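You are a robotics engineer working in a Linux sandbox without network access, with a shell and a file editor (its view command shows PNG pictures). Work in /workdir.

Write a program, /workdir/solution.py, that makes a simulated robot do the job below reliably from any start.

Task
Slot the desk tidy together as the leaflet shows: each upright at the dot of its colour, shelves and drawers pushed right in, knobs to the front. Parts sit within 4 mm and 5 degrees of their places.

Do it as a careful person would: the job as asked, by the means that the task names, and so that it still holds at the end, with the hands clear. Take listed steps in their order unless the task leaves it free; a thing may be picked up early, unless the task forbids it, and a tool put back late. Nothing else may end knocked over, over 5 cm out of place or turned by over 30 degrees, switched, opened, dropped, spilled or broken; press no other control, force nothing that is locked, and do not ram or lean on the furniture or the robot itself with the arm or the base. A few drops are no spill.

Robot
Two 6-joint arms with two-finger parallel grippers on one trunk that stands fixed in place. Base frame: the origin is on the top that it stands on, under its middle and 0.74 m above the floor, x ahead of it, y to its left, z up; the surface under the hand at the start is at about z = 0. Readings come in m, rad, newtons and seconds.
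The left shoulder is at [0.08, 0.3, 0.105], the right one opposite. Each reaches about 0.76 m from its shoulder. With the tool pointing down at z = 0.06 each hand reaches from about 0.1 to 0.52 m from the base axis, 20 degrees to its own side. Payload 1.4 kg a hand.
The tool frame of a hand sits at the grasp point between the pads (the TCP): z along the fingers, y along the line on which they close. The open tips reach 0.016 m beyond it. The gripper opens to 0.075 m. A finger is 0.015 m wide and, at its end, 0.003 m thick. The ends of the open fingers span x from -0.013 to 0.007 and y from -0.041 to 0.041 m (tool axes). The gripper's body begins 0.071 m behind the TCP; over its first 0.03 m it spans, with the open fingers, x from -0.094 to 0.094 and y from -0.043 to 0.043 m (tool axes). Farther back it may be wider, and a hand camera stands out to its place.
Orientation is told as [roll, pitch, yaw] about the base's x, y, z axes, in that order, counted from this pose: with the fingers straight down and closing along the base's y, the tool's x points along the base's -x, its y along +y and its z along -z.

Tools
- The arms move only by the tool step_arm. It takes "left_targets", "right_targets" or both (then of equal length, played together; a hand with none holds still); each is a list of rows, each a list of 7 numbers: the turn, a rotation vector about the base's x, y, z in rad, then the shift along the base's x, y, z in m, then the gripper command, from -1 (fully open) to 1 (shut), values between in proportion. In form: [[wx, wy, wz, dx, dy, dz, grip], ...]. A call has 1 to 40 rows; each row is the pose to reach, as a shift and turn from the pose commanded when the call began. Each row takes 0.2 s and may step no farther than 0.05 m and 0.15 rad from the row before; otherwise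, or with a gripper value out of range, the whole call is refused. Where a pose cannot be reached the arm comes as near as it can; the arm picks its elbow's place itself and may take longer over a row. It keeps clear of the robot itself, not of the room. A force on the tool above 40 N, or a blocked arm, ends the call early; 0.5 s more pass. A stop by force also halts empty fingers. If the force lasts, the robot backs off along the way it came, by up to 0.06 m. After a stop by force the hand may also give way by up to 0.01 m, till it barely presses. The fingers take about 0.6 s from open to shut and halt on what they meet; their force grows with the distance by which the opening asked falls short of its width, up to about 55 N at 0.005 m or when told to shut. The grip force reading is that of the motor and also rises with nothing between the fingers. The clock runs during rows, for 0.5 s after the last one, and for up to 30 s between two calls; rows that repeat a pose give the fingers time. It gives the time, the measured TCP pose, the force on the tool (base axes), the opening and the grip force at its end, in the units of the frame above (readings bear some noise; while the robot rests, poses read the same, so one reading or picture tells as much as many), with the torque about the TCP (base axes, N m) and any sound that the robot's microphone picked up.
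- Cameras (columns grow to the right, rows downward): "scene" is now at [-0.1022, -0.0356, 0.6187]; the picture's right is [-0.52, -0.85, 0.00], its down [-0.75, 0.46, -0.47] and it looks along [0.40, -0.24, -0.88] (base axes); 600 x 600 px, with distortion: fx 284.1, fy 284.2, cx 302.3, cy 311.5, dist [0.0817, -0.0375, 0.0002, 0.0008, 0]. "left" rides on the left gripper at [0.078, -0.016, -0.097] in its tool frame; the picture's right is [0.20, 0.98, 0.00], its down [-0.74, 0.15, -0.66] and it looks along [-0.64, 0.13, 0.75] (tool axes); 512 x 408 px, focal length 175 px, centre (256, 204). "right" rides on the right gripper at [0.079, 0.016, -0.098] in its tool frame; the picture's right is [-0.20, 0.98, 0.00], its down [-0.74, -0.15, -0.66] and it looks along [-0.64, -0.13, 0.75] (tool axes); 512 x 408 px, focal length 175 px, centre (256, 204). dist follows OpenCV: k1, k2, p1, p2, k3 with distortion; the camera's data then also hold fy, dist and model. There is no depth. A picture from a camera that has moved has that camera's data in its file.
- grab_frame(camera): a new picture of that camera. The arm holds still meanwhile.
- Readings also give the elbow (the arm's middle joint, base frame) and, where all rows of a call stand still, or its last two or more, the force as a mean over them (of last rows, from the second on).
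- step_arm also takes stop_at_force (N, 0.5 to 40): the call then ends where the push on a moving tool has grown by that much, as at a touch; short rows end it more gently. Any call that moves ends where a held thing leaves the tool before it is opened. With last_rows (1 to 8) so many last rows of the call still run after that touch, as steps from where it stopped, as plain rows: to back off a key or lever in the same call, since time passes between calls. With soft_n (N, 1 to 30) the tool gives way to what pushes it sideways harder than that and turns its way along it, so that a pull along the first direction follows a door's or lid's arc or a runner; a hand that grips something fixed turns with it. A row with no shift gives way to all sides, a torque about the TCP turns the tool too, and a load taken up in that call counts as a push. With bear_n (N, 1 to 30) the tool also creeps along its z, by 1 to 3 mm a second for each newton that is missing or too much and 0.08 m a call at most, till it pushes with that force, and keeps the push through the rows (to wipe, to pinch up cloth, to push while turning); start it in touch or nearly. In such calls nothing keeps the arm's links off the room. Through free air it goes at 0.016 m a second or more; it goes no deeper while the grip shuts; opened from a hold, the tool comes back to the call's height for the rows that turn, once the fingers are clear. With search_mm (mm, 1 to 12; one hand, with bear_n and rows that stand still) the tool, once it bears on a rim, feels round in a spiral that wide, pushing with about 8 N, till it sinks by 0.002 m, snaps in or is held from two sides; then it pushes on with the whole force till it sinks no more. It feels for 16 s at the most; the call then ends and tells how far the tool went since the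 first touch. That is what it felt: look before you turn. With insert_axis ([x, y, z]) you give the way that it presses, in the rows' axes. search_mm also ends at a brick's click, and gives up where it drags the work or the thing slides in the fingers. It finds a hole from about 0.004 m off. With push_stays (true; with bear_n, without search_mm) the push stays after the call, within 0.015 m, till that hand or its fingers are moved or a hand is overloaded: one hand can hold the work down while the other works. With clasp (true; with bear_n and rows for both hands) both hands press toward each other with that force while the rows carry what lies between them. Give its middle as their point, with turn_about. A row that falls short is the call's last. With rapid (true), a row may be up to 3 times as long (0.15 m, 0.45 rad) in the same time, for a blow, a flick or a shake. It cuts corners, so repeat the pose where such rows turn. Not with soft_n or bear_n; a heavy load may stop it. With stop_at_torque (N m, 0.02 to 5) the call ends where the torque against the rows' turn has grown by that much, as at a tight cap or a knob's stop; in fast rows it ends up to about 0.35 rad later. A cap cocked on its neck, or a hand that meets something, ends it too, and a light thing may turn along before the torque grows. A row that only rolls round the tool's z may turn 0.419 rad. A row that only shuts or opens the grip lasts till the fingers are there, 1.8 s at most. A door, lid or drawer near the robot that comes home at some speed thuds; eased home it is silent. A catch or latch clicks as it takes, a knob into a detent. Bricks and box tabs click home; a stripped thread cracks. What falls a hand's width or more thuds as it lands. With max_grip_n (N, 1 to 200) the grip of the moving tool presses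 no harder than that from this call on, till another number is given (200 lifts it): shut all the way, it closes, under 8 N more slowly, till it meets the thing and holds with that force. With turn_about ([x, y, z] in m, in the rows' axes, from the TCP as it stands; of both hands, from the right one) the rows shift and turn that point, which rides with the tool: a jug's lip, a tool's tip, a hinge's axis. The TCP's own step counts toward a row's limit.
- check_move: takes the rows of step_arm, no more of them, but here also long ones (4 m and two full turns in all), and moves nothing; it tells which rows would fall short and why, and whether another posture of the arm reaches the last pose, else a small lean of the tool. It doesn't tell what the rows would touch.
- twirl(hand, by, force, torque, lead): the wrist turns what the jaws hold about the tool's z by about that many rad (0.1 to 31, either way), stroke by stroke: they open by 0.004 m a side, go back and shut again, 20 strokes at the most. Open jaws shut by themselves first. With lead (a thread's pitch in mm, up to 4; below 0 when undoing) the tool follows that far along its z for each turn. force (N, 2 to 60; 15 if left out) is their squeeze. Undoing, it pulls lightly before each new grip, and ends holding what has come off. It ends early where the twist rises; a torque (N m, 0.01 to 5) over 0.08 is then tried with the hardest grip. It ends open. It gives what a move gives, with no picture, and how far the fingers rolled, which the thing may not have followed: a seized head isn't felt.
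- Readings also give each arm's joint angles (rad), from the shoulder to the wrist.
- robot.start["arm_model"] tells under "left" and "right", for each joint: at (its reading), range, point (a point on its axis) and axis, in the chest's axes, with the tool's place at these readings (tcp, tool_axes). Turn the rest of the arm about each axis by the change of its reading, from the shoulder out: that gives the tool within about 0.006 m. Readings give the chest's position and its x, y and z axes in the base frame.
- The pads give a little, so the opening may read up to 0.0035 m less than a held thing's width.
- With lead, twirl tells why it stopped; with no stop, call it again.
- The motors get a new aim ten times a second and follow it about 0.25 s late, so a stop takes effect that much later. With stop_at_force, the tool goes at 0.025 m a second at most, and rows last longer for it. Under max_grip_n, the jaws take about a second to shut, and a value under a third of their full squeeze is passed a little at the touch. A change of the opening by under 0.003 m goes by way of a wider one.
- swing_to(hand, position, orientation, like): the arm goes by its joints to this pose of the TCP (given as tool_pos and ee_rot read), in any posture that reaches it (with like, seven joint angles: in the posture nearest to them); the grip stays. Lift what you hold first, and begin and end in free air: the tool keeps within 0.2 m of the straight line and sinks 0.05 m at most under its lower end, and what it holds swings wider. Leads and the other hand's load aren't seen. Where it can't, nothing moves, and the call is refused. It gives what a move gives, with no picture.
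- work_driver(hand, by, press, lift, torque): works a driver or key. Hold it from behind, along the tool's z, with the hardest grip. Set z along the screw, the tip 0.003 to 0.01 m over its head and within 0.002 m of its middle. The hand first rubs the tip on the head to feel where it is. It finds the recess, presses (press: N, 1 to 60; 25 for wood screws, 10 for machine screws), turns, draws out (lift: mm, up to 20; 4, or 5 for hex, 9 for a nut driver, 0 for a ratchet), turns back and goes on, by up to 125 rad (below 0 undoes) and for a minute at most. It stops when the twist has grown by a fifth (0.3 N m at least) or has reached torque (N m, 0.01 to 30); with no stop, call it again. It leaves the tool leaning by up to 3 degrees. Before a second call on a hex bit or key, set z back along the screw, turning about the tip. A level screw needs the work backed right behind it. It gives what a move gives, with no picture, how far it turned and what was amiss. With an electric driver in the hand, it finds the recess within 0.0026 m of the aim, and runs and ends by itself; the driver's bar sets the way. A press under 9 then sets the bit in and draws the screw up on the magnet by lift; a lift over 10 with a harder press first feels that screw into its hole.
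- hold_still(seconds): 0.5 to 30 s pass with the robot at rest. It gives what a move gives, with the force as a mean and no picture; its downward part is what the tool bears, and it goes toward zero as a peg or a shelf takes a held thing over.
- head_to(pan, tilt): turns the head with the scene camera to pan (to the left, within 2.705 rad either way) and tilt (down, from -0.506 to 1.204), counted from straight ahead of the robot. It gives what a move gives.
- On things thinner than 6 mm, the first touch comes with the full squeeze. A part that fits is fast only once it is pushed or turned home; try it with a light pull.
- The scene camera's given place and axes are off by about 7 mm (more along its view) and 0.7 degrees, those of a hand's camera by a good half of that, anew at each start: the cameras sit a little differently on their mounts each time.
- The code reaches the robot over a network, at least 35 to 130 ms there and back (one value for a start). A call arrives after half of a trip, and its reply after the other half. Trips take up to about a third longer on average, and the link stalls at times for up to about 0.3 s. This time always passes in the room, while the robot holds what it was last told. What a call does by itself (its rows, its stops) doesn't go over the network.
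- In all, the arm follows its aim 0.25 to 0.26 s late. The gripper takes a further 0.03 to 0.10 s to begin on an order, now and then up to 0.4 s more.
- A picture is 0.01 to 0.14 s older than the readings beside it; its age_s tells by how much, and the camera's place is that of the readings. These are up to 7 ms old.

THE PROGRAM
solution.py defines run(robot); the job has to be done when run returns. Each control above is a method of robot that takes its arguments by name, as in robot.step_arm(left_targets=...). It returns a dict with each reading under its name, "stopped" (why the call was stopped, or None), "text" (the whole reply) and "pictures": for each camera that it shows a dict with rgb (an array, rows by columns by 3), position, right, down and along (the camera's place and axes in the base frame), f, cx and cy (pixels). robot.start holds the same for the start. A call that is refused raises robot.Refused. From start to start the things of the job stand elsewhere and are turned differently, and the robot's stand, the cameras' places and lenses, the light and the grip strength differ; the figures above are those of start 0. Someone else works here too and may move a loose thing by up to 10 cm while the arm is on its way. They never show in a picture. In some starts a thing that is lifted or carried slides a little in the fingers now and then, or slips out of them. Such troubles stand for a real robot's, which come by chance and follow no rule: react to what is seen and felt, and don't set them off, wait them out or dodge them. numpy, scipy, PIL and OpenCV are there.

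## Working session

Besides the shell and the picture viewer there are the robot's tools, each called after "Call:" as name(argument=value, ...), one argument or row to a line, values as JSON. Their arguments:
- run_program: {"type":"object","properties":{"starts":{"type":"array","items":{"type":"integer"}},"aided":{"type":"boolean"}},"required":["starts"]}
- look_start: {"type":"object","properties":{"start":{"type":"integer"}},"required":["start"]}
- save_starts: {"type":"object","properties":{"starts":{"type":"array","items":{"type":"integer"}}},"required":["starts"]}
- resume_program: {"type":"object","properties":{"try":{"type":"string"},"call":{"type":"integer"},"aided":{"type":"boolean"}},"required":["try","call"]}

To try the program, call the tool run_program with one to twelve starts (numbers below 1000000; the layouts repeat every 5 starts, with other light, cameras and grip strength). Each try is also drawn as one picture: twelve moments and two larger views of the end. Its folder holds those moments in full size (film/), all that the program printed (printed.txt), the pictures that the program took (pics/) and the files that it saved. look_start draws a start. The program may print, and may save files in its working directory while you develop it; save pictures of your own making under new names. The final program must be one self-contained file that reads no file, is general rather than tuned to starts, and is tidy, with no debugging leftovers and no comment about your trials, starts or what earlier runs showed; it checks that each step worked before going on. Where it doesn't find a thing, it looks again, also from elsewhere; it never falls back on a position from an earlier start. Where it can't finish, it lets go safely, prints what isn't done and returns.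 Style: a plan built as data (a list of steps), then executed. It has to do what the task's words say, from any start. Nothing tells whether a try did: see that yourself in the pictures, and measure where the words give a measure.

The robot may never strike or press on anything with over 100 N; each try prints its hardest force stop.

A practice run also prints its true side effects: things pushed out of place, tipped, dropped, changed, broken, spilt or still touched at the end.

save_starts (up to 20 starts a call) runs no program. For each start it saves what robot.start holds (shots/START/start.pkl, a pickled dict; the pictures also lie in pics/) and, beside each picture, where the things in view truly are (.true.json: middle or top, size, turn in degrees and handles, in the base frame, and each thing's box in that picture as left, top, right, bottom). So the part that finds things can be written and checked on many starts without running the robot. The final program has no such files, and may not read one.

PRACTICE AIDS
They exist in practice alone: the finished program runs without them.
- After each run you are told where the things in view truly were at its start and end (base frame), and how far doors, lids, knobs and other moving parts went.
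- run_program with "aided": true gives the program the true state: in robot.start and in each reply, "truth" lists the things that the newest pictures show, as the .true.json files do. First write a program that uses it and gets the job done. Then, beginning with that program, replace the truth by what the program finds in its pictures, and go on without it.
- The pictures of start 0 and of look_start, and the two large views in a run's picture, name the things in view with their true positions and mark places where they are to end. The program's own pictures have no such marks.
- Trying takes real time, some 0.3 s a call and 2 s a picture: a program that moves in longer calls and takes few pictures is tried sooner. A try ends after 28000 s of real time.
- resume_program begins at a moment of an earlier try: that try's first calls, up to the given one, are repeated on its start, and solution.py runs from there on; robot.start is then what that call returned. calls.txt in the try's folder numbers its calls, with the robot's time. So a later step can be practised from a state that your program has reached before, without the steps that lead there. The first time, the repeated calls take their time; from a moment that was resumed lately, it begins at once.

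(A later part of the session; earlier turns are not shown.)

```bash
cd /workdir && cat src/h_bench.py src/i_survey.py src/j_kinds.py
```

```text
# ---------------------------------------------------------------- what is known of the table

PARKED = np.array([-0.4, -1.0, 1.9, 0.67, 1.57, 0.0])
SHELVES = ("shelf 1", "shelf 2", "shelf 3")
STANDING = ("base", "long holder", "short holder", "shelf rest", "pink drawer", "mint drawer", "purple drawer")
SURE, LIKELY = 0.72, 0.44


def grip_pose(point, facing, lean):
    """A tool pose at a point (mm): camera facing that way round z, fingers leaning the same way (degrees)."""
    return at(*point) @ spin(z=facing * DEG) @ spin(y=-lean * DEG) @ frame(TOOL_DOWN)


def hand_room(arm, poses):
    """For many tool poses: the joints' leeway, or less where the hand comes near the trunk or the arm's column."""
    joints = arm.link.joints(poses)
    places = arm.link.unfold(np.nan_to_num(joints))[1]
    points = np.stack([places[..., 2, :], places[..., 3, :], (poses @ arm.mount)[..., :3, 3], poses[..., :3, 3]], axis=-2)
    trunk = np.hypot(points[..., 0] + 0.22 * np.maximum(points[..., 2] - 0.04, 0), points[..., 1]) - 0.04
    gaps = np.minimum(trunk, arm.link.column.distance(points)) - (LINK_RADIUS, LINK_RADIUS, CAMERA_RADIUS, 0.03)
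    return np.minimum(leeway(joints), 4 * gaps.min(-1))


def unpacked_kit():
    """All things by name, the parts sitting in their holders."""
    shapes = {"base": base_shape(), "back board": board_shape(), "panda rail": rail_shape(),
              "lemon panel": panel_shape(), "shelf rest": rest_shape(),
              "long holder": Shape([block(-125, 125, -55, 55, 0, 20, "pine")]),
              "short holder": Shape([block(-80, 80, -50, 50, 0, 20, "pine")])}
    for colour, grooves in zip(SLOT_X, ((0, 1), (1, "panel"), ("panel", 2), (2, 0))):
        shapes[colour + " upright"] = upright_shape(colour, *grooves)
    shapes.update({name: shelf_shape() for name in SHELVES})
    shapes.update({paint + " drawer": drawer_shape(paint) for paint in ("pink", "mint", "purple")})
    things = {name: Thing(name, shape) for name, shape in shapes.items()}
    for name, seat in (("lemon panel", at(0, -36, 5)), ("panda rail", at(0, 0, 5)), ("back board", at(0, 36, 0))):
        things[name].put(things["long holder"], seat)
    for colour, x in zip(SLOT_X, (-57, -19, 19, 57)):
        things[colour + " upright"].put(things["short holder"], at(x))
    for name, x in zip(SHELVES, (-88, 0, 88)):
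        things[name].put(things["shelf rest"], at(x, 0, 14))
    return things


class Doubt:
    """The joint uncertainty (mm, degrees) of the arms' offsets, the scene camera's seat and the things' places."""

    def __init__(self, spreads):
        ends = np.cumsum([len(values) for values in spreads.values()])
        self.span = {owner: np.arange(end - len(spreads[owner]), end) for owner, end in zip(spreads, ends)}
        self.matrix = np.diag(np.concatenate(list(spreads.values())) ** 2.0)

    def widen(self, owner, spreads):
        self.matrix[self.span[owner], self.span[owner]] += np.square(spreads)

    def rows(self, eye, thing):
        """How each error would move a thing in the picture of a camera, as twists."""
        rows = np.zeros((6, len(self.matrix)))
        rows[:, self.span[eye]], rows[:, self.span[thing]] = -eye.twists, thing.twists
        return rows

    def learn(self, eye, thing, twist, noise):
        """Shares out a seen misplacement among its likely causes; a surprising one means that the thing moved."""
        rows = self.rows(eye, thing)
        for spread in (0, 3, 10, 60):
            self.widen(thing, (spread, spread, spread / 2))
            expected = rows @ self.matrix @ rows.T + noise
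            if twist @ np.linalg.solve(expected, twist) < 20:
                break
        else:
            rows[:, self.span[eye]] = 0
            expected = rows @ self.matrix @ rows.T + noise
        debug("  learn", thing.name, spread, round(twist @ np.linalg.solve(expected, twist), 1))
        gain = np.linalg.solve(expected, rows @ self.matrix).T
        self.matrix = self.matrix - gain @ expected @ gain.T
        for owner, span in self.span.items():
            owner.correct(gain[span] @ twist)


class Bench:
    """The arms, the things, and the looking and travelling that every step needs."""

    def __init__(self, robot):
        self.robot = robot
        self.arms = [Arm(robot, hand) for hand in HANDS]
        self.things = unpacked_kit()
        self.base = self.things["base"]
        self.head = Head(robot, self.arms)
        self.doubt = Doubt({self.head: (6, 6, 9, 0.7, 0.7, 0.7),
                            **{arm: (0.7, 0.7, 0.7, 1.8, 1.8, 1.8) for arm in self.arms},
                            **{thing: (0, 0, 0) for thing in self.things.values()}})

    def known(self):
        return [thing for thing in self.things.values() if thing.root.seat is not None]

    def standing(self):
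        return [thing for thing in self.known() if thing.carrier is None]

    def carried(self, carrier):
        return [thing for thing in self.things.values() if thing.carrier is carrier]

    def loose(self, names):
        """Those of some parts that are not in the tidy yet."""
        return [self.things[name] for name in names if self.things[name].carrier is not self.base]

    def group(self, root, pose):
        """The bodies of a thing and of what sits in it, if it stood at a pose."""
        return [(root.shape, pose)] + [(thing.shape, pose @ thing.seat) for thing in self.carried(root)]

    def strangers(self, root):
        return [thing.body for thing in self.known() if thing.root is not root]

    def other(self, arm):
        return self.arms[1 - self.arms.index(arm)]

    def obstacles(self, but=()):
        return FIXTURES + [thing.obstacle for thing in self.known() if thing not in but]

    # ------------------------------------------------------------ travelling

    def travel(self, arm, joints):
        load = self.carried(arm)
        sweep = Sweep(arm, self.obstacles(load) + self.other(arm).hulls(), max(arm.opening, arm.width),
                      [(thing.shape, thing.seat) for thing in load])
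        for margin, rounds in ((0.025, 24), (0.016, 50), (0.009, 120)):
            corners = Route(sweep, arm.joints, joints, margin).corners(rounds)
            if corners is not None:
                break
        else:
            raise Trouble(f"there is no free way for the {arm.hand} arm")
        debug("travel", arm.hand, margin, len(corners), round(norm(np.diff(corners, axis=0) * JOINT_LEVER).sum(), 2), joints)
        path = []
        for first, last in zip(corners, corners[1:]):
            count = 4 + int(norm((last - first) * JOINT_LEVER) / 0.026)
            path += list(first + np.sin(np.linspace(0, np.pi / 2, count + 1)[1:, None]) ** 2 * (last - first))
        arm.move(path)

    def park(self, arm):
        if np.abs(arm.joints - PARKED).max() > 0.15:
            self.travel(arm, PARKED)

    def stand_back(self):
        for arm in self.arms:
            self.park(arm)

    def reach(self, arm, pose):
        """Takes a hand to a pose, or one leaned a little from it, with the other arm out of the way."""
        self.park(self.other(arm))
        self.travel(arm, arm.solve(arm.link.eased(pose)))

    # ------------------------------------------------------------ looking

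    def stand(self, thing, pose, spread):
        """Takes a thing to stand at a pose, give or take some millimetres."""
        thing.put(None, pose)
        self.doubt.widen(thing, (spread, spread, spread / 2))

    def locate(self, view, root, area):
        """The likeliest pose of a thing in an area of the table, and the share of its outline that is found there."""
        others, found = self.strangers(root), [(0.0, 0.0, np.eye(4))]
        hidden = view.blind | view.covered([apply(pose, shape.hull.corners) for shape, pose in others], 0)
        for colour, place in likely_places(view, self.group(root, np.eye(4)), hidden, area, 4):
            pixels_per_mm = MM * view.focal[0] / norm(view.pose[:3, 3] - apply(place, root.shape.middle))
            fit = Fit(view, self.group(root, place), freedom(place, (5, 5, 3), (0.7, 0.7, 5)), others,
                      round(4 + 10 * pixels_per_mm))
            if colour > 0.12 and fit.count > 30:
                found.append((fit.quality + colour, fit.quality, fit.motion @ place))
            debug("   candidate", round(colour, 2), round(fit.quality, 2), fit.count, tw(place), tw(fit.motion @ place))
        _, quality, pose = max(found, key=lambda entry: entry[0])
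        debug("locate", root.name, round(quality, 2), tw(pose))
        return pose, quality

    def find(self, eye, view, root, anywhere=False, play=1):
        """Finds a standing thing in a camera's picture and learns from that; gives the share of its outline seen.

        play is how much the camera may be bent away from its pose, counted from that of a hand in free air.
        """
        give = np.c_[freedom(view.pose, 0.7, 0.1), eye.twists * 0.2 * (eye is not self.head)] * play

        def aligned():
            rows, loose = self.doubt.rows(eye, root), freedom(root.place, (3, 3, 0), (0, 0, 1.2))
            spread = rows @ self.doubt.matrix @ rows.T + give @ give.T + loose @ loose.T
            fit = Fit(view, self.group(root, root.place), np.linalg.cholesky(spread), self.strangers(root),
                      6 if eye is self.head else 16)
            debug("find", getattr(eye, "hand", "head"), root.name, round(fit.quality, 2), fit.count, tw(inverse(root.place) @ fit.motion @ root.place))
            keep("find", view, self.group(root, root.place), self.strangers(root), fit)
            return fit

        fit = None if root.place is None else aligned()
        if fit is None or fit.quality < 0.6:
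            area = TABLE if fit is None or anywhere else root.place[:2, 3] + [[-0.13], [0.13]]
            pose, quality = self.locate(view, root, area)
            if quality > max(LIKELY, fit.quality + 0.08 if fit else 0):
                debug("PLACED", root.name, tw(pose), tw(root.place) if fit else "")
                self.stand(root, pose, 60)
                self.doubt.learn(eye, root, unscrew(pose @ inverse(root.place)), give @ give.T * 25)
                fit = aligned()
        if fit is None or fit.quality < LIKELY:
            return 0.0
        seen = inverse(view.pose) @ fit.motion @ root.place
        self.doubt.widen(root, (0.3, 0.3, 0.1))
        self.doubt.widen(eye, 0.01 if eye is self.head else 0.08)
        self.doubt.learn(eye, root, unscrew(fit.motion), (fit.doubt + give @ give.T) * (SURE / fit.quality) ** 4)
        view.pose = eye.camera
        root.seat = root.place if eye is self.head else view.pose @ seen
        debug("  offsets", getattr(eye, "offsets", 0) / DEG if eye is not self.head else tw(eye.fix), "place", tw(root.place)[[0, 1, 5]], "seen", tw(inverse(root.place) @ root.seat))
        return fit.quality

    def glance(self, anywhere=False):
        """Looks over the whole table for things that are no longer where they were."""
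        view = self.head.look()
        for root in self.standing():
            self.find(self.head, view, root, anywhere)

    def sight(self, arm, root, play=1):
        """Finds a standing thing in a new picture of a hand's camera, and gives that picture or None."""
        view = arm.look()
        return view if self.find(arm, view, root, play=play) else None

    def refit(self, view, part, pivot, *spreads):
        """Corrects a part's seat by a picture, trying wider (mm, degrees) spreads as needed; tells if it was found."""
        others, fits = [thing.body for thing in self.known() if thing is not part], []
        pixels_per_mm = MM * view.focal[0] / norm(view.pose[:3, 3] - apply(part.pose, part.shape.middle))
        for shifts, turns in spreads:
            reach = round(3 + 2 * pixels_per_mm * (np.max(shifts) + np.max(turns)))
            fits.append(Fit(view, [part.body], freedom(pivot, shifts, turns), others, reach))
            debug("  refit", part.name, round(fits[-1].quality, 2), fits[-1].count, tw(inverse(pivot) @ fits[-1].motion @ pivot))
            keep("refit", view, [part.body], others, fits[-1])
            if fits[-1].quality > SURE:
                break
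        fit = fits[int(np.argmax([fit.quality - 0.04 * rank for rank, fit in enumerate(fits)]))]
        if fit.quality > 0.35:
            part.seat = part.seat @ inverse(part.pose) @ fit.motion @ part.pose
        return fit.quality > 0.35

    def viewpoints(self, point, height):
        """Hands and free poses from which a point on the table and a thing of some height there can be seen."""
        options = []
        for arm, swing, lean, far in product(self.arms, (0, -40, 40), range(-15, 61, 15), (0.11, 0.17)):
            outward = point - arm.link.foot[:2]
            facing = np.arctan2(outward[1], outward[0]) / DEG + swing
            pose = grip_pose(np.r_[point, 0.7 * height] / MM, facing, lean) @ shift(-0.2 * height, 0, -far)
            room = hand_room(arm, pose)
            if room > 0.05 and not self.carried(arm):
                cost = 0.002 * (abs(lean - 15) + abs(swing)) + 0.5 * far + 0.3 * norm(outward)
                options.append((cost - min(room, 0.2), arm, pose))
        given = []
        for _, arm, pose in sorted(options, key=lambda option: option[0]):
            if all(apart(pose, earlier) > 0.1 for earlier in given) and \
                    Sweep(arm, self.obstacles(), arm.width).gaps(arm.solve([pose]))[0] > 0.025:
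                given.append(pose)
                yield arm, pose

    def inspect(self, root, accept=lambda view: True):
        """Looks at a standing thing from close by, from several sides if need be."""
        height = max(apply(pose, shape.hull.corners)[:, 2].max() for shape, pose in self.group(root, np.eye(4)))
        for _ in range(2):
            for arm, pose in islice(self.viewpoints(root.pose[:2, 3], height), 3):
                self.reach(arm, pose)
                view = self.sight(arm, root)
                if view and accept(view):
                    return
            self.stand_back()
            self.glance(anywhere=True)
        raise Trouble(f"the {root.name} cannot be made out")


# ---------------------------------------------------------------- the first look round

def clear_the_view(bench):
    for arm in bench.arms:
        arm.find_fingers(View(bench.robot.start["pictures"][arm.hand]))
        arm.glide(arm.link.eased(shift(z=0.09) @ arm.pose), 0.015)
        arm.glide(arm.link.eased(shift(z=0.03) @ arm.pose, 0.3), 0.02)
    bench.stand_back()


def views_of_the_table(bench):
    """Pictures from the head: as it stands, with each arm swung aside, and turned; then from the hands."""
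    head, (pan, tilt) = bench.head, bench.robot.start["head pan, tilt"]
    yield head, head.look()
    for arm in sorted(bench.arms, key=lambda arm: -arm.link.side * pan):
        bench.travel(arm, PARKED + (1.2, 0, 0, 0, 0, 0))
        yield head, head.look()
        bench.park(arm)
    for swing in (0.6, -0.6, 0):
        bench.robot.head_to(pan=pan + swing, tilt=tilt)
        yield head, head.look()
    for y in (0, 0.3, 0.6, -0.3, -0.6):
        for arm, pose in islice(bench.viewpoints(np.array([0.3, y]), 0.2), 1):
            bench.reach(arm, pose)
            yield arm, arm.look()


def sort_uprights(bench, view):
    """Reads the colour on top of each upright in the holder; tells whether all four are plain."""
    uprights = [bench.things[colour + " upright"] for colour in SLOT_X]
    seats, mark = [upright.seat for upright in uprights], grid((-1.5, 0, 1.5), (5, 9, 13), [148]) * MM
    votes = np.array([view.likeness_at(apply(upright.pose, mark), view.blind).mean(0) for upright in uprights])
    votes = votes[:, [PAINT_INDEX[colour] for colour in SLOT_X]]
    order = max(permutations(range(4)), key=lambda order: votes[order, range(4)].sum())
    debug("colours", order, votes[order, range(4)], votes.sum())
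    for upright, place in zip(uprights, order):
        upright.seat = seats[place]
    return np.sort(votes[order, range(4)])[1] > 0.15


def survey(bench, step):
    clear_the_view(bench)
    roots = [bench.things[name] for name in STANDING]
    for eye, view in views_of_the_table(bench):
        for root in roots:
            if root.place is None:
                bench.find(eye, view, root)
        missing = [root.name for root in roots if root.place is None]
        if not missing:
            break
    else:
        raise Trouble("not found: " + ", ".join(missing))
    bench.inspect(bench.things["short holder"], partial(sort_uprights, bench))
    bench.inspect(bench.base)


# ---------------------------------------------------------------- how each kind of part is held and fitted

@dataclass(frozen=True, eq=False)
class Kind:
    """Lengths are in mm and angles in degrees; poses and points are in the part's own frame.

    end is the middle of the end that goes in first, with x across the part's thickness, y along the end and
    z the way in. half is that end's half size, and depth the way from the slot's mouth to home.
    """

    grips: list
    opening: float
    thickness: float
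    lift: float
    end: np.ndarray = None
    half: tuple = (0, 0)
    depth: float = 0
    least_hold: float = 0
    run_up: float = 6
    stand_off: float = 0
    corners: tuple = ((1, 1), (-1, -1), (1, -1), (-1, 1))
    tilt: tuple = (6, 0)
    inset: tuple = (3, 0)
    backing: float = 0
    touch: tuple = (1.5, 1.5)
    force: float = 1.5
    wiggle: float = 0.7
    push_at: tuple = None
    spare_grips: tuple = ()


def end_frame(point, across, way):
    return at(*point) @ frame(np.c_[across, cross(way, across), way])


def plate_grips(*rows):
    """Grips from above on a plate that faces y, looking along it either way: (offset, height, lean)."""
    return [grip_pose((side * x, 0, z), 90 - 90 * side, lean) for x, z, lean in rows for side in (1, -1)]


def tip_grips(y, z, leans):
    """Grips across x, looking along y, told by where the fingertips come."""
    return [grip_pose((0, y, z), 90, lean) @ at(z=-16) for lean in leans]


BASE = Kind([grip_pose((0, -3, 24), facing, lean) for lean in (0, 15, 30, -15) for facing in (90, -90)], 69, 64, 25)
BOARD = Kind(plate_grips(*[(-10, 108, lean) for lean in (12, 0, 25, 38, -12, 50)], (-50, 108, 12), (-50, 108, 38)), 24, 6, 26,
             end_frame((0, 0, 6), Y, -Z), (3, 80), 14, 14, tilt=(7, 3), inset=(3, 4), push_at=(0, 0, 124))
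UPRIGHT = Kind([grip_pose((0, y, z), facing, lean) for y, z, facing, lean in (
    (-8, 122, 90, 12), (-8, 124, 90, 0), (-12, 118, 90, 25), (-15, 115, 90, 37), (-20, 110, 90, 50), (-25, 105, 90, 62),
    (8, 126, -90, 0), (8, 126, -90, 15), (8, 126, -90, 30))], 24, 9, 26,
    end_frame((0, -3, 6), X, -Z), (4.5, 33), 14, 14, stand_off=25, corners=((1, 1), (-1, 1)), tilt=(7, 7), inset=(3, 0), backing=6, wiggle=1.2, push_at=(0, 9, 148))
RAIL = Kind(plate_grips((0, 48, 15), (0, 48, 0), (-10, 42, 15), (0, 48, 30), (0, 48, 45), (0, 50, 55), (-60, 32, 30), (-60, 32, 45)), 24, 6, 26,
            end_frame((0, 0, 14), Y, -Z), (3, 100), 14, 12, run_up=20, tilt=(8, 0), wiggle=0.5, push_at=(0, 0, 66))
PANEL = Kind(plate_grips((0, 56, 28), (-10, 58, 15), (-15, 45, 15), (-15, 45, 30), (-22, 68, 0), (0, 56, 45), (-20, 34, 15)), 22, 6, 26,
             end_frame((0, 0, 0), Y, -Z), (3, 35), 103, 25, run_up=8, corners=((1, 1),), tilt=(1.5, 0), inset=(2, 0), touch=(-1, 0), push_at=(0, 0, 62))
SHELF = Kind(tip_grips(-39, -8, (25, 15, 35, 5, 45)), 72, 57, 22, end_frame((0, 45, 3), -Z, Y), (3, 28.5), 90, 22,
             corners=((1, 1), (-1, 1)), tilt=(7, 0), touch=(3, 1), force=1, wiggle=1.2, push_at=(0, -45, 3), spare_grips=tip_grips(38, -8, (0, -15, 15, -30)))
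DRAWER = Kind(tip_grips(-32, 8, (25, 35, 15, 45, 5)), 68, 49, 22, end_frame((0, 44, 17.5), X, Y), (24.5, 17.5), 89, 34,
              corners=((1, 1), (-1, 1)), tilt=(5, 0), inset=(2, 4), backing=-2.7, touch=(3, 0.3), force=1, push_at=(0, -56, 18),
              spare_grips=tip_grips(0, 8, (0, 20, -20, 40)))


@dataclass(frozen=True, eq=False)
class Step:
    """One line of the plan: an action, and for a part: which ones would do, their kind and the home in the base."""

    title: str
    action: object
    parts: tuple = ()
    kind: Kind = None
    home: np.ndarray = None

    @cached_property
    def mouth(self):
        """Where the part's leading end enters, in the base's frame."""
        return self.home @ self.kind.end @ at(z=-self.kind.depth)

    def seat(self, depth, corner=(0, 0)):
        """The part's pose in the base at some depth, tilted so that a corner leads."""
        tilt = np.multiply(self.kind.tilt, corner) * DEG
        return self.mouth @ at(z=depth) @ spin(tilt[1], -tilt[0]) @ inverse(self.kind.end)

    @cached_property
    def earlier(self):
        """The steps that have put their parts in before this one."""
        return [step for step in PLAN[:PLAN.index(self)] if step.parts]
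```

```bash
cd /workdir && cat src/k_choose.py src/l_handle.py
```

```text
# ---------------------------------------------------------------- choosing hands, grips and places

@dataclass(eq=False)
class Hold:
    """A hand and its grip on a part, how deep the part can be held in its slot, and its seat when it was taken."""

    arm: Arm
    part: Thing
    grip: np.ndarray
    depth: float = 0
    first_seat: np.ndarray = None


def built_before(bench, step):
    """What stands in the base when a step comes up, in the base's frame."""
    return [(bench.base.shape.hull, np.eye(4))] + [(bench.things[done.parts[0]].shape.hull, done.home) for done in step.earlier]


@cache
def held_depths(bench, step):
    """For each grip: how far the part can go in before the fingers, opened a little, would meet the tidy."""
    kind, depths = step.kind, np.r_[0:step.kind.depth:2, step.kind.depth]
    skin, found = gripper_skin(kind.thickness + 8), []
    for grip in kind.grips:
        gaps = least_gaps(np.array([apply(step.seat(depth) @ grip, skin) for depth in depths]), 0, built_before(bench, step))
        found.append(np.r_[-1, depths][np.argmin(np.r_[gaps, 0] > 2.5 * MM)])
    return found


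def standing_poses(pose, kind):
    return np.stack([pose, at(z=kind.lift) @ pose], axis=-3)


def fitting_poses(step, depth):
    """The part's seats that the hand has to reach: tilted before the mouth, and as deep as it is held."""
    return np.array([step.seat(-step.kind.run_up, step.kind.corners[0]), step.seat(0), step.seat(depth)])


def room_at(arm, grip, poses):
    return hand_room(arm, poses @ grip).min(-1)


def is_clear(bench, hold, kind, poses, margin, but=()):
    """Whether the open hand stays off everything else at some poses of the part."""
    sweep = Sweep(hold.arm, bench.obstacles([hold.part, *but]), kind.opening * MM)
    return sweep.gaps(hold.arm.link.joints(poses @ hold.grip)).min() > margin


def takings(bench, part, kind, grips, pose, but=()):
    """The room that each hand has with each grip to take a part from a pose; negative where it cannot."""
    poses, rooms = standing_poses(pose, kind), np.zeros((2, len(grips)))
    for (a, arm), (g, grip) in product(enumerate(bench.arms), enumerate(grips)):
        rooms[a, g] = room_at(arm, grip, poses)
        if rooms[a, g] > 0 and not is_clear(bench, Hold(arm, part, grip), kind, poses, MM, but):
            rooms[a, g] = -1
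    return rooms


def fittings(bench, step, bases):
    """The room that each hand has with each grip to fit a part, for some poses of the base."""
    kind = step.kind
    return np.array([[room_at(arm, grip, bases[:, None] @ fitting_poses(step, depth)) - (depth < kind.least_hold)
                      for grip, depth in zip(kind.grips, held_depths(bench, step))] for arm in bench.arms])


def merit(taking, fitting):
    """How good each hand and grip is (first two axes); above zero where it will do."""
    rank = np.arange(fitting.shape[1])[:, None] / fitting.shape[1]
    return np.minimum(np.minimum(taking[..., None] + 0.06 * np.sign(taking[..., None]), fitting + 0.02), 0.25) * (1 - 0.3 * rank)


def best_hold(bench, step, parts, anywhere=False):
    """The best way to take one of some parts from where it stands (or from anywhere) into its place."""
    kind, options = step.kind, []
    fitting = fittings(bench, step, bench.base.pose[None])
    for part in parts:
        taking = np.ones(fitting.shape[:2]) if anywhere else takings(bench, part, kind, kind.grips, part.pose)
        options += [(score, Hold(bench.arms[a], part, kind.grips[g], held_depths(bench, step)[g]))
                    for (a, g, _), score in np.ndenumerate(merit(taking, fitting)) if score > 0]
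    for score, hold in sorted(options, key=lambda option: -option[0]):
        if is_clear(bench, hold, kind, bench.base.pose @ fitting_poses(step, hold.depth)[:2], 4 * MM):
            debug("hold", step.title, hold.part.name, hold.arm.hand, [g is hold.grip for g in kind.grips].index(True), hold.depth, round(score, 2))
            return hold
    return None


def table_poses(rows):
    """Poses on the table for rows of x, y and heading."""
    poses = np.tile(np.eye(4), (len(rows), 1, 1))
    poses[:, :3, :3], poses[:, :2, 3] = about(2, rows[:, 2]), rows[:, :2]
    return poses


def gaps_round(bench, poses, points, but):
    """How far some points of a thing would stay from everything else, for each of some poses."""
    return least_gaps(points @ poses[:, :3, :3].transpose(0, 2, 1) + poses[:, None, :3, 3], 0, bench.obstacles(but))


WORKING_AREA = Hull(np.r_[grid((-111, 111), (-58, 58), (0, 20)), grid((-105, 105), [-150], (25, 60))] * MM)


def stopovers(bench, part, kind):
    """Free places, as (carrier, seat), where a part can be put down and taken up anew."""
    if kind is SHELF:
        places = [(bench.things["shelf rest"], at(x, 0, 14)) for x in (-88, 0, 88)]
        places += [(bench.things[name], at(x, y, 20)) for name, y in (("long holder", -33), ("short holder", -28))
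                   for x in (-45, 0, 45)]
        return [(carrier, seat) for carrier, seat in places
                if gaps_round(bench, (carrier.pose @ seat)[None], part.shape.hull.dots(0.01), [part, carrier])[0] > 0.015]
    if kind is DRAWER:
        poses = table_poses(grid(np.arange(0.15, 0.47, 0.02), np.arange(-0.6, 0.6, 0.02), np.arange(-135, -44, 22.5) * DEG))
        poses = poses[gaps_round(bench, poses, part.shape.hull.dots(0.02), [part]) > 0.025]
        return [(None, pose) for pose in poses[WORKING_AREA.distance(apply(inverse(bench.base.pose), poses[:, :3, 3])) > 0.07]]
    return []


def best_stopover(bench, step, parts):
    """A hold, a carrier and a seat by way of which one of some parts can get to its place."""
    kind, options = step.kind, []
    grips, fitting = [*kind.grips, *kind.spare_grips], fittings(bench, step, bench.base.pose[None])
    for part in parts:
        places = stopovers(bench, part, kind)
        if not places:
            continue
        poses = np.array([seat if carrier is None else carrier.pose @ seat for carrier, seat in places])
        there = np.array([[room_at(arm, grip, standing_poses(poses, kind)) for grip in grips] for arm in bench.arms])
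        onward = np.minimum(there[:, :len(kind.grips)], fitting).max((0, 1))
        score = np.minimum(np.minimum(takings(bench, part, kind, grips, part.pose)[..., None] + 0.03, there), onward)
        score = np.minimum(score, 0.25) * (1 - 0.5 * norm(poses[:, :3, 3] - part.pose[:3, 3]))
        options += [(score[a, g, p], Hold(bench.arms[a], part, grips[g]), places[p], poses[p]) for a, g, p in np.argwhere(score > 0.03)]
    for score, hold, place, pose in sorted(options, key=lambda option: -option[0])[:60]:
        with supposing(bench):
            hold.part.put(*place)
            if is_clear(bench, hold, kind, standing_poses(pose, kind), MM) and best_hold(bench, step, [hold.part]):
                debug("stopover", hold.part.name, hold.arm.hand, round(score, 2), tw(pose))
                return hold, *place
    return None


@contextmanager
def supposing(bench):
    """Lets things be moved in thought only."""
    before = [(thing, dict(vars(thing))) for thing in bench.things.values()]
    try:
        yield
    finally:
        for thing, state in before:
            vars(thing).update(state)


def fingertip_pushes(bench, step, part, depth):
    """Hands and tool poses (in the part's frame) with which the shut fingertips can push it from a depth to home."""
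    kind, way, options = step.kind, step.kind.end[:3, 2], []
    seats = np.array([step.seat(depth - 12), step.seat((depth + kind.depth) / 2), step.seat(kind.depth + 1)])
    level = abs(way[2]) < 0.5
    for facing, lean, roll in product(range(0, 360, 30), range(0, 61, 10), (0, 45, -45, 90, -90)):
        tool = grip_pose(kind.push_at - 5 * Z * level, facing, lean) @ spin(z=roll * DEG) @ at(z=-16)
        tip = apply(tool, grid((-6, 6), (-3, 3), [16]) * MM)
        tool = shift(*way * (np.dot(kind.push_at, way) * MM - (tip @ way).max())) @ tool
        for arm in bench.arms:
            room = room_at(arm, tool, bench.base.pose @ seats)
            if room > 0.04:
                options.append((min(room, 0.2) + 0.15 * tool[:3, 2] @ way - 0.0004 * abs(roll), arm, tool))
    for score, arm, tool in sorted(options, key=lambda option: -option[0]):
        shank = gripper_skin(0)[gripper_skin(0)[:, 2] < 0]
        if part.shape.hull.distance(apply(tool, shank)).min() > -MM and \
                Sweep(arm, bench.obstacles([part]), 0).gaps(arm.link.joints(bench.base.pose @ seats @ tool)).min() > 2 * MM:
            debug("push", arm.hand, round(score, 2), tool[:3, 2], tool[:3, 0])
            yield arm, tool


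def rehearse(bench, steps, pose):
    """Whether all steps could be done with the base at a pose."""
    with supposing(bench):
        bench.base.put(None, pose)
        for step in steps:
            parts = bench.loose(step.parts)
            hold = best_hold(bench, step, parts)
            if hold is None and best_stopover(bench, step, parts):
                hold = best_hold(bench, step, parts, anywhere=True)
            if hold is None:
                debug("rehearsal fails", step.title, tw(pose))
                return False
            hold.part.put(bench.base, step.home)
            if hold.depth < step.kind.depth and not any(fingertip_pushes(bench, step, hold.part, hold.depth)):
                debug("rehearsal fails to push", step.title, tw(pose))
                return False
    return True


def best_base_pose(bench, steps):
    """A hold on the base and a free pose for it at which the hands have most room for the steps."""
    base, now = bench.base, bench.base.pose
    poses = table_poses(grid(np.arange(0.22, 0.44, 0.015), now[1, 3] + np.arange(-0.3, 0.3, 0.015), np.arange(-150, -22, 7.5) * DEG))
    gaps = gaps_round(bench, poses, WORKING_AREA.dots(0.02), [base])
    poses, gaps = poses[gaps > 0.01], gaps[gaps > 0.01]
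    carrying = np.minimum(takings(bench, base, BASE, BASE.grips, now)[..., None],
                          [[room_at(arm, grip, standing_poses(poses, BASE)) for grip in BASE.grips] for arm in bench.arms])
    carrying = merit(np.ones(carrying.shape[:2]), carrying).reshape(-1, len(poses))
    scores, gone = [], [base]
    for step in steps:
        kind, fitting = step.kind, fittings(bench, step, poses)
        taking = np.array([takings(bench, part, kind, [*kind.grips, *kind.spare_grips], part.pose, gone) for part in bench.loose(step.parts)])
        score = merit(taking[..., :len(kind.grips)].max(0), fitting).max((0, 1))
        if kind.spare_grips:
            share = np.where(taking.max(2).min(0) > 0, 0.6, 0.35)
            score = np.maximum(score, (share[:, None] * fitting.max(1).clip(max=0.3)).max(0) - 0.02)
        scores.append(score)
        gone += bench.loose(step.parts)
    total = np.min(scores, axis=0) + 0.3 * np.mean(scores, axis=0) + np.minimum(gaps, 0.03)
    total -= 0.2 * np.array([apart(now, pose) for pose in poses]) + (carrying.max(0) < 0.02)
    total -= 0.05 * (poses[:, :3, 0] @ now[:3, 0] < np.cos(27 * DEG))
    tried = []
    for index in np.argsort(-total)[:400]:
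        if len(tried) < 12 and total[index] > -0.1 and all(apart(poses[index], pose) > 0.025 for pose in tried):
            tried.append(poses[index])
            debug("base pose", tw(poses[index]), round(total[index], 3), round(gaps[index], 3), np.array(scores)[:, index])
            if rehearse(bench, steps, poses[index]):
                a, g = divmod(carrying[:, index].argmax(), len(BASE.grips))
                return Hold(bench.arms[a], base, BASE.grips[g]), poses[index]
    raise Trouble("there is no place for the base at which the hands reach all parts")


# ---------------------------------------------------------------- taking up and putting down

def over(hold, clearance):
    """The tool's pose straight over its grip, with the fingertips some mm above the part."""
    rise = hold.part.shape.bounds[1, 2] - hold.grip[2, 3] + (16 + clearance) * MM
    return hold.arm.link.eased(shift(z=rise) @ hold.part.pose @ hold.grip)


def check_grip(hold, kind):
    if abs(hold.arm.opening / MM - kind.thickness + 0.7) > 2.5:
        debug("grip", hold.arm.opening)
        raise Trouble(f"the {hold.part.name} is not between the fingers")


def refit_held(bench, hold, view):
    """Learns from a picture whether a part has slid down or swung round in the fingers; tells if it was found."""
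    arm, part, fits = hold.arm, hold.part, []
    near_finger = [0, 1, 2] if arm.hand == "left" else [3, 4, 5]
    view.blind = view.covered(apply(arm.pose, gripper_lumps(arm.opening)[near_finger + [6, 7]]), 1)
    others = [thing.body for thing in bench.known() if thing is not part]
    taken, closing = arm.pose @ hold.first_seat, arm.pose[:3, 1]
    pads = frame(np.c_[cross(closing, taken[:3, 2]), closing, taken[:3, 2]], apply(arm.pose, 8 * MM * Z))
    for start, shifts, turns, reach in ((part.pose, (0.6, 0.4, 0.6), (0.5, 0.4, 0.5), 4),
                                        (taken @ at(z=-3), (2, 0.4, 5), (0.5, 3, 0.5), 24),
                                        (taken @ at(z=-5), (3, 0.5, 9), (0.7, 10, 0.7), 44)):
        fit = Fit(view, [(part.shape, start)], freedom(pads, shifts, turns), others, reach, HeldOutline)
        fits.append((fit.quality - 0.02 * len(fits) ** 2, fit.motion @ start))
        debug("  held", part.name, round(fit.quality, 2), fit.count, tw(inverse(pads) @ fits[-1][1] @ inverse(taken) @ pads))
        keep("held", view, [(part.shape, start)], others, fit)
        if len(fits) > 1 and max(quality for quality, _ in fits) > 0.62:
            break
    quality, pose = max(fits, key=lambda entry: entry[0])
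    if quality > 0.35:
        part.seat = inverse(arm.pose) @ pose
    return quality > 0.35


def pick(bench, hold, kind):
    """Takes a part up; tells False, with nothing touched, if it is no longer where the hold was chosen for."""
    arm, part, root, expected = hold.arm, hold.part, hold.part.root, hold.part.pose
    arm.set_fingers(kind.opening * MM)
    bench.reach(arm, over(hold, 35))
    if not bench.sight(arm, root):
        bench.inspect(root)
        return False
    if apart(expected, part.pose) > 0.025:
        return False
    arm.glide(over(hold, 8))
    view = bench.sight(arm, root)
    if not view or apart(expected, part.pose) > 0.03:
        return False
    if part is not root and not bench.refit(view, part, part.pose, ((1, 1, 0.3), (0.7, 0.7, 0.7)), ((4, 4, 1), (2, 2, 3))):
        raise Trouble(f"the {part.name} is not in the {root.name}")
    arm.settle(over(hold, 6), tolerance=1.3 * MM)
    arm.glide(part.pose @ hold.grip, 0.005)
    arm.set_fingers(0)
    check_grip(hold, kind)
    astray = pose_twist(inverse(arm.pose) @ part.pose @ hold.grip)
    debug("gripped", part.name, tw(twist_pose(astray)), arm.opening)
    hold.first_seat = twist_pose(astray * (1, 0, 1, 0, 1, 0)) @ inverse(hold.grip)
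    part.put(arm, hold.first_seat)
    lifted = at(z=kind.lift) @ arm.pose
    arm.glide(lifted, 0.004)
    arm.settle(lifted, tolerance=4 * MM)
    bench.doubt.widen(root, (1, 1, 0.3))
    check_grip(hold, kind)
    if not refit_held(bench, hold, arm.look()):
        raise Trouble(f"the {part.name} does not show in the hand")
    return True


def release(bench, hold, kind, carrier, seat):
    """Opens the fingers round a part that now sits in a carrier or on the table, and lifts them clear."""
    arm, part = hold.arm, hold.part
    arm.relax()
    if carrier is None:
        bench.stand(part, seat, 4)
    else:
        part.put(carrier, seat)
    arm.set_fingers(min(kind.thickness + 10, kind.opening) * MM)
    top = apply(part.pose, part.shape.hull.corners)[:, 2].max()
    arm.glide(arm.link.eased(shift(z=top + 26 * MM - arm.pose[2, 3]) @ arm.pose), 0.006)


def set_down(bench, hold, kind, carrier, seat):
    arm, part = hold.arm, hold.part

    def tool(height):
        return at(z=height) @ (seat if carrier is None else carrier.pose @ seat) @ inverse(part.seat)

    bench.reach(arm, tool(kind.lift))
    check_grip(hold, kind)
    view = arm.look()
    if carrier is not None:
        bench.find(arm, view, carrier)
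    refit_held(bench, hold, view)
    arm.settle(arm.link.eased(tool(kind.lift - 5)), tolerance=2 * MM)
    arm.glide(tool(-4), 0.003)
    release(bench, hold, kind, carrier, seat)
    bench.sight(arm, part.root)


def place_base(bench, step):
    """Carries the base to where both hands can work on it."""
    for _ in range(4):
        hold, pose = best_base_pose(bench, [step for step in PLAN if bench.loose(step.parts)])
        if pick(bench, hold, BASE):
            set_down(bench, hold, BASE, None, pose)
            return
    raise Trouble("the base cannot be taken up")
```

```bash
cd /workdir && cat src/m_tuck.py src/n_run.py dev/prelude.py dev/e4.py
```

```text
# ---------------------------------------------------------------- fitting a part

class Tuck:
    """Works a held part into its slot, tilted so that one corner goes in first and finds the walls.

    The state tells where that corner is from its place at the mouth (u across, v along, w inward; mm), how the
    part is turned about it (degrees), and how it pushes (N). u and v count toward the walls at that corner.
    """

    def __init__(self, bench, hold, step, corner, offset):
        self.bench, self.hold, self.step, self.kind = bench, hold, step, step.kind
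        self.signs = np.array([*corner, 1])
        self.turn_signs = np.array([corner[1], -corner[0], -corner[0] * corner[1]]) * DEG
        self.corner = at(*np.multiply(self.kind.half, corner))
        self.state = dict(u=-self.kind.inset[0], v=offset - self.kind.inset[1], w=-self.kind.run_up,
                          skew=self.kind.tilt[1], tilt=self.kind.tilt[0], yaw=0, push_u=0, push_v=0, push_w=0)

    @property
    def mouth(self):
        return self.bench.base.pose @ self.step.mouth @ self.corner

    @property
    def measured(self):
        twist = pose_twist(inverse(self.mouth) @ self.hold.part.pose @ self.kind.end @ self.corner)
        return np.r_[twist[:3] * self.signs / MM, twist[3:] / self.turn_signs]

    @property
    def depth(self):
        """How far in the middle of the leading end is."""
        return (inverse(self.mouth) @ self.hold.part.pose @ self.kind.end)[2, 3] / MM

    def tool(self, values):
        pose = twist_pose(np.r_[values[:3] * self.signs * MM, values[3:6] * self.turn_signs])
        return self.mouth @ pose @ inverse(self.hold.part.seat @ self.kind.end @ self.corner)

    def values(self, **changes):
        return np.array(list({**self.state, **changes}.values()), float)

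    def look(self, play):
        view = self.bench.sight(self.hold.arm, self.bench.base, play)
        check_grip(self.hold, self.kind)
        return bool(view) and refit_held(self.bench, self.hold, view)

    def hover(self):
        arm, lead = self.hold.arm, self.hold.part.seat @ self.kind.end @ self.corner
        for back in (4, 0):
            arm.settle(arm.link.eased(self.tool(self.values(w=self.state["w"] - back)), -0.03), lead[:3, 3], (1 + back / 2) * MM)
            if not self.look(1):
                raise Trouble("the base does not show under the hand")
        arm.settle(self.tool(self.values()), lead[:3, 3])
        peek(self, "hover", 1)

    def anchor(self, axes):
        """Takes the corner's place along some axes to be where it is."""
        self.state.update({axis: value for axis, value in zip("uvw", self.measured) if axis in axes})

    def go(self, rows, at_corner=True, wiggle=(0, 0, 0, 0, 0, 0), **changes):
        """Goes to a changed state in some rows, pushing at the corner or at the middle of the end."""
        path = np.linspace(self.values(), self.values(**changes), rows + 1)
        path[:, :6] += np.sin(np.outer(np.linspace(0, 2 * np.pi, rows + 1), (1, 2, 1, 1, 2, 1))) * wiggle
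        self.state.update(changes)
        point = self.hold.part.seat @ self.kind.end @ (self.corner if at_corner else np.eye(4))
        self.hold.arm.press([self.tool(values) for values in path], point[:3, 3],
                            (path[:, 6:] * self.signs) @ self.mouth[:3, :3].T)

    def catch(self):
        """Slides the leading corner over the mouth until it meets the slot's side; tells whether it sank in."""
        kind = self.kind
        if kind.backing:
            self.go(4, v=self.state["v"] - kind.backing)
        self.go(2 + int(kind.run_up / 2), w=kind.touch[0])
        peek(self, "touch")
        self.go(2, push_w=kind.touch[1])
        self.go(8, u=0.5, push_u=1.5)
        peek(self, "slide")
        if self.measured[0] > 6.5:
            return False
        self.anchor("uw")
        self.go(6, tilt=1.5, w=self.state["w"] + 4, push_u=0.5, push_w=kind.force)
        peek(self, "untilt")
        for _ in range(2):
            if self.measured[2] < 6:
                self.anchor("w")
                self.go(8, wiggle=(0, not kind.tilt[1], 0, 0, 0.5, kind.wiggle), w=self.state["w"] + 4)
                peek(self, "sink")
        return self.measured[2] > 2.5

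    def sweep(self):
        """Takes the far corner off the rim and lets the leading one slide to the slot's end."""
        self.anchor("uvw")
        self.go(3, w=max(self.state["w"] - 2.5, 3), skew=self.kind.tilt[1], push_u=0.3, push_w=0)
        peek(self, "lift")
        self.go(8, wiggle=(0, 0, 0, 0, 0, self.kind.wiggle / 2), v=max(self.state["v"], 0) + 1, push_v=1.0)
        peek(self, "sweep")

    def work_in(self):
        """Pushes the part on as deep as it is to be held, rocking it where it sticks; tells whether it got there."""
        kind, goal, stalls = self.kind, self.hold.depth, 0
        while stalls < 3:
            before = self.depth
            self.anchor("uvw")
            w = min(self.state["w"] + max(3.5, 0.3 * self.state["w"]), goal + 2)
            skew = kind.tilt[1] * np.interp(w, (4.5, 8, 14), (1, 0.55, 0))
            rock = np.array((0, 0.5 * (skew == 0), 0, 0.3, 0.4, kind.wiggle)) * (0.7 + 0.5 * stalls)
            self.go(8, False, rock, w=w, skew=skew, tilt=0, push_u=0, push_v=0.8 * (skew > 0), push_w=kind.force * (1 + 0.5 * stalls))
            peek(self, "work in")
            if self.depth > goal - 1:
                return True
            stalls = stalls + 1 if self.depth < before + 1 else 0
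        return self.depth > kind.least_hold - 3

    def enter(self):
        if not self.catch():
            return False
        for _ in range(2):
            if self.kind.tilt[1]:
                self.sweep()
            if self.work_in():
                return True
            if not self.look(3) or self.measured[2] < 2.5:
                break
        return False

    def back_out(self):
        arm, depth = self.hold.arm, self.measured[2]
        arm.relax()
        arm.glide(arm.link.eased(shift(*self.mouth[:3, 2] * -(max(depth, 0) + self.kind.run_up + 4) * MM) @ arm.pose, -0.03), 0.003)
        self.bench.doubt.widen(self.bench.base, (2, 2, 0.7))


def tuck_in(bench, hold, step):
    """Brings a held part to its slot and in, trying other corners as needed."""
    kind, arm = step.kind, hold.arm
    corners = [corner for corner in kind.corners
               if hand_room(arm, bench.base.pose @ step.seat(-kind.run_up - 4, corner) @ inverse(hold.part.seat)) > -0.02]
    for attempt, (corner, offset) in enumerate(zip(cycle(corners or kind.corners), (0, 0, -1, 1, 1, -1, 0, 0))):
        tuck = Tuck(bench, hold, step, corner, offset)
        debug("== tuck", hold.part.name, attempt, tuck.signs)
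        if attempt == 0:
            bench.reach(arm, tuck.tool(tuck.values(v=tuck.state["v"] + kind.stand_off, w=-kind.run_up - 12)))
            if not tuck.look(1):
                raise Trouble("the base does not show under the hand")
        tuck.hover()
        if tuck.enter() and not again(tuck, attempt):
            release(bench, hold, kind, bench.base, step.seat(hold.depth))
            return
        tuck.back_out()
    raise Trouble(f"the {hold.part.name} does not go in")


def seen_depth(bench, arm, part, step):
    """How deep a part sits in its slot, by a new picture of a hand's camera; None if it does not show."""
    view = bench.sight(arm, bench.base)
    if view and bench.refit(view, part, part.pose @ step.kind.end, ((0.5, 0.5, 3), 0.7), ((1, 1, 20), 1.5)):
        debug("seen", part.name, tw(inverse(step.home) @ part.seat))
        return (inverse(step.mouth) @ part.seat @ step.kind.end)[2, 3] / MM
    return None


def nudge(bench, arm, tool, step, depth, force):
    """Pushes a part on from a depth with shaking fingertips, never far ahead of it; gives the depth they reach."""
    mouth, tip, stalls = bench.base.pose @ step.mouth, tool @ at(z=16), 0
    lead = inverse(step.kind.end) @ tip
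    while stalls < 2 and depth < step.kind.depth + 1:
        phase = np.linspace(0, 2 * np.pi, 9)
        places = np.c_[np.sin(2 * phase), np.sin(phase), np.linspace(depth, min(depth + 9, step.kind.depth + 4), 9)]
        places[:, :2] *= 0.6 + stalls
        arm.press([mouth @ at(*place) @ lead @ at(z=-16) for place in places], 16 * MM * Z, [mouth[:3, 2] * force] * 9)
        before, depth = depth, (apply(inverse(mouth) @ arm.pose, 16 * MM * Z) - lead[:3, 3])[2] / MM
        stalls = stalls + 1 if depth < before + 2 else 0
        peek_push(bench, arm, step, depth)
    return depth


def push_home(bench, arm, part, step):
    """Pushes a part that is partly in with the shut fingertips until it is seen to be home."""
    kind = step.kind
    for force in (0.3, 0.6, 1, 1.5, 2):
        depth = seen_depth(bench, arm, part, step)
        if depth is None:
            bench.inspect(bench.base)
            raise Trouble(f"the {part.name} does not show in the tidy")
        if depth > kind.depth - 1.5:
            return
        arm, tool = next(fingertip_pushes(bench, step, part, depth), (None, None))
        if arm is None:
            raise Trouble(f"the fingers cannot get at the {part.name}")
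        arm.set_fingers(0)
        bench.reach(arm, bench.base.pose @ step.seat(depth - 12) @ tool)
        depth = seen_depth(bench, arm, part, step) or depth
        arm.settle(bench.base.pose @ step.seat(depth - 5) @ tool, tolerance=1.3 * MM)
        reached = nudge(bench, arm, tool, step, depth - 5, force * kind.force)
        debug("pushed", part.name, round(depth, 1), round(reached, 1), arm.force)
        part.seat = step.seat(np.clip(reached, depth, kind.depth))
        bench.doubt.widen(bench.base, (2, 2, 0.7))
        arm.relax()
        arm.glide(arm.link.eased(bench.base.pose @ step.seat(reached - 25) @ tool), 0.005)
    raise Trouble(f"the {part.name} does not go right in")


def fetch(bench, step):
    """Takes up a part for a step, by way of another place if no hand can take it straight to the tidy."""
    for _ in range(6):
        parts = bench.loose(step.parts)
        hold = best_hold(bench, step, parts)
        if hold is not None:
            if pick(bench, hold, step.kind):
                return hold
            continue
        stopover = best_stopover(bench, step, parts)
        if stopover is None:
            raise Trouble(f"no hand can bring the {parts[0].name} to its place")
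        hold, carrier, seat = stopover
        if pick(bench, hold, step.kind):
            set_down(bench, hold, step.kind, carrier, seat)
    raise Trouble(f"the {step.parts[0]} cannot be taken up")


def fit_part(bench, step):
    bench.glance()
    hold = fetch(bench, step)
    tuck_in(bench, hold, step)
    push_home(bench, hold.arm, hold.part, step)
    bench.park(hold.arm)


# ---------------------------------------------------------------- the plan

def fitting(title, parts, kind, home):
    return Step(title, fit_part, parts, kind, home)


PLAN = [
    Step("find the parts", survey),
    Step("set the base down within reach", place_base),
    fitting("stand the back board in the base", ("back board",), BOARD, at(y=BOARD_Y)),
    *[fitting(f"stand the {colour} upright at its dot", (colour + " upright",), UPRIGHT, at(x)) for colour, x in SLOT_X.items()],
    fitting("slot the panda rail over the uprights", ("panda rail",), RAIL, at(0, RAIL_Y, 120)),
    fitting("slide the lemon panel down the middle", ("lemon panel",), PANEL, at(0, PANEL_Y, 20)),
    fitting("push in the left shelf", SHELVES, SHELF, at(-66.5, -3, SHELF_LEVELS[0] + 0.3)),
    fitting("push in the lower right shelf", SHELVES, SHELF, at(66.5, -3, SHELF_LEVELS[0] + 0.3)),
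    fitting("push in the upper right shelf", SHELVES, SHELF, at(66.5, -3, SHELF_LEVELS[1] + 0.3)),
    fitting("push in the pink drawer", ("pink drawer",), DRAWER, at(-66.5, -3, 20)),
    fitting("push in the mint drawer", ("mint drawer",), DRAWER, at(66.5, -3, 20)),
    fitting("push in the purple drawer", ("purple drawer",), DRAWER, at(66.5, -3, SHELF_LEVELS[0] + 6.1)),
]


def run(robot):
    bench = Bench(robot)
    for number, step in enumerate(PLAN):
        try:
            debug("STEP", number, step.title, checkpoint(bench, number))
            step.action(bench, step)
        except (Trouble, robot.Refused) as trouble:
            print(f"Stopped: {trouble}. Not done:", "; ".join(step.title for step in PLAN[number:]))
            return
    print("The desk tidy is together.")
import pickle
np.set_printoptions(precision=2, suppress=True, linewidth=170)
LOG = []
def tw(T):
    t = pose_twist(T); return np.round(np.r_[t[:3] / MM, t[3:] / DEG], 2)
NOW = [0]
DEBUG = open('debug.txt', 'w', buffering=1) if __name__ != '__main__' and 'STUB' not in globals() else None
np.set_printoptions(legacy='1.25')
def debug(*a): print(f'{NOW[0]:6.1f}', *a, file=DEBUG)
NAMES = {}
def keep(tag, view, bodies, others, fit=None):
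    if not hasattr(view, 'kept'): view.kept = cv2.imencode('.jpg', view.rgb.round().astype(np.uint8), [cv2.IMWRITE_JPEG_QUALITY, 96])[1]
    LOG.append(dict(tag=tag, t=NOW[0], rgb=view.kept, focal=view.focal, centre=view.centre, dist=view.dist, read=view.read, pose=view.pose.copy(), blind=np.packbits(view.blind),
        bodies=[(NAMES.get(id(s)), p) for s, p in bodies], others=[(NAMES.get(id(s)), p) for s, p in others], motion=None if fit is None else fit.motion, quality=None if fit is None else fit.quality))
TRACE = []
def trace(a):
    r = a.reply; h = a.hand; NOW[0] = r['t']
    if r['stopped'] or 'reach' in r['text'] or 'sound' in r['text'] or 'heard' in r['text']: debug('NOTE', r['stopped'], [l for l in r['text'].split('\n') if not l.startswith(('left_', 'right_', 'chest', 'head', 't:'))])
    TRACE.append(dict(hand=h, t=r['t'], aim=a.aim.copy(), reading=a.reading.copy(), way=a.way.copy(), force=a.force.copy(), torque=np.array(r[h + '_torque']), q=np.array(r[h + '_joint angles']), pos=np.array(r[h+'_tool_pos']), text=r['text'][:400]))
def which_layout(robot):
    L = robot.start.get('truth', [dict(name='desk tidy base', centre=(0.247, 0.114))])
    while isinstance(L, dict): L = L.get('things') or L.get('scene') or sum((v if isinstance(v, list) else [] for v in L.values()), [])
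    c = [t['centre'] for t in L if t['name'] == 'desk tidy base'][0]
    return int(np.argmin([np.hypot(c[0] - x, c[1] - y) for x, y, _ in LAYOUTS['base']]))
def save_log():
    pickle.dump(TRACE, open('trace.pkl', 'wb'))
    pickle.dump(LOG, open('log.pkl', 'wb'))
TRUE = {'desk tidy base': 'base', 'long board holder': 'long holder', 'short board holder': 'short holder', 'desk tidy leaflet': 'leaflet',
        'pink mini drawer': 'pink drawer', 'green mini drawer': 'mint drawer', 'purple mini drawer': 'purple drawer'}
LAYOUTS = {'base': [(0.257,-0.309,-95),(0.297,0.102,-74),(0.248,0.089,-84),(0.247,0.114,-91),(0.259,0.105,-112)],
 'long holder': [(0.42,-0.063,-93),(0.387,0.402,-89),(0.416,0.364,-94),(0.421,0.387,-90),(0.386,0.404,-75)],
 'short holder': [(0.327,-0.526,-90),(0.318,-0.13,-65),(0.2,-0.143,-88),(0.235,-0.119,-73),(0.146,-0.13,-68)],
 'shelf rest': [(0.171,-0.009,-65),(0.194,0.38,-69),(0.24,0.366,-85),(0.223,0.405,-77),(0.192,0.385,-101)],
 'pink drawer': [(0.18,-0.607,-117),(0.205,-0.274,-92),(0.224,-0.276,-92),(0.22,-0.269,-87),(0.237,-0.275,-94)],
 'mint drawer': [(0.194,-0.76,-120),(0.276,-0.393,-54),(0.199,-0.367,-89),(0.197,-0.368,-118),(0.254,-0.379,-55)],
 'purple drawer': [(0.452,-0.693,-85),(0.416,-0.303,-103),(0.362,-0.252,-83),(0.405,-0.18,-102),(0.48,-0.176,-73)]}
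def set_layout(b, n):
    T = b.things
    NAMES.update({id(t.shape): k for k, t in T.items()})
    for k, v in LAYOUTS.items():
        T[k].put(None, on_table(v[n][0], v[n][1], v[n][2] * DEG) @ shift(y=0.006 * ('drawer' in k)))
    for c, x in (('green', -57), ('red', -19), ('blue', 19), ('yellow', 57)): T[c + ' upright'].put(T['short holder'], shift(x * MM))
_kit = unpacked_kit
def unpacked_kit():
    things = _kit(); NAMES.update({id(t.shape): k for k, t in things.items()}); return things

def checkpoint(b, number):
    if 'STUB' in globals(): return ''
    name = lambda c: None if c is None else getattr(c, 'name', None) or c.hand
    state = dict(number=number, t=NOW[0], things={k: (name(t.carrier), t.seat, t.place) for k, t in b.things.items()}, doubt=b.doubt.matrix, head=(b.head.read, b.head.fix),
                 arms=[{k: v for k, v in vars(a).items() if k not in ('robot', 'link', 'reply')} for a in b.arms])
    pickle.dump(state, open(f'state{number}.pkl', 'wb')); return ''
def restore(b, state):
    owners = {**b.things, **{a.hand: a for a in b.arms}, None: None}
    for k, (c, seat, place) in state['things'].items(): t = b.things[k]; t.carrier, t.seat, t.place = owners[c], seat, place
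    b.doubt.matrix = state['doubt']; b.head.read, b.head.fix = state['head']
    for a, v in zip(b.arms, state['arms']): vars(a).update(v)
PEEK = True
def peek(t, tag, play=None):
    a = t.hold.arm; F = t.mouth[:3, :3].T @ a.force * t.signs; m = t.measured; seen = ''
    if PEEK and play != 0:
        with supposing(t.bench):
            view = a.look(); b = t.bench; r = b.base
            fit = Fit(view, b.group(r, r.pose), freedom(view.pose, 2, 0.6), b.strangers(r), 8)
            r.seat = fit.motion @ r.pose
            refit_held(b, t.hold, view); seen = t.measured
    debug(f'  > {tag:8s}', m, 'F', F.round(1), 'seen', seen)
def again(t, attempt): return False
_run = run
def run(robot):
    try: _run(robot)
    finally: save_log()
def peek_push(b, a, step, depth): debug('  > nudge', round(depth, 1), ((b.base.pose @ step.mouth)[:3, :3].T @ a.force).round(1))
```

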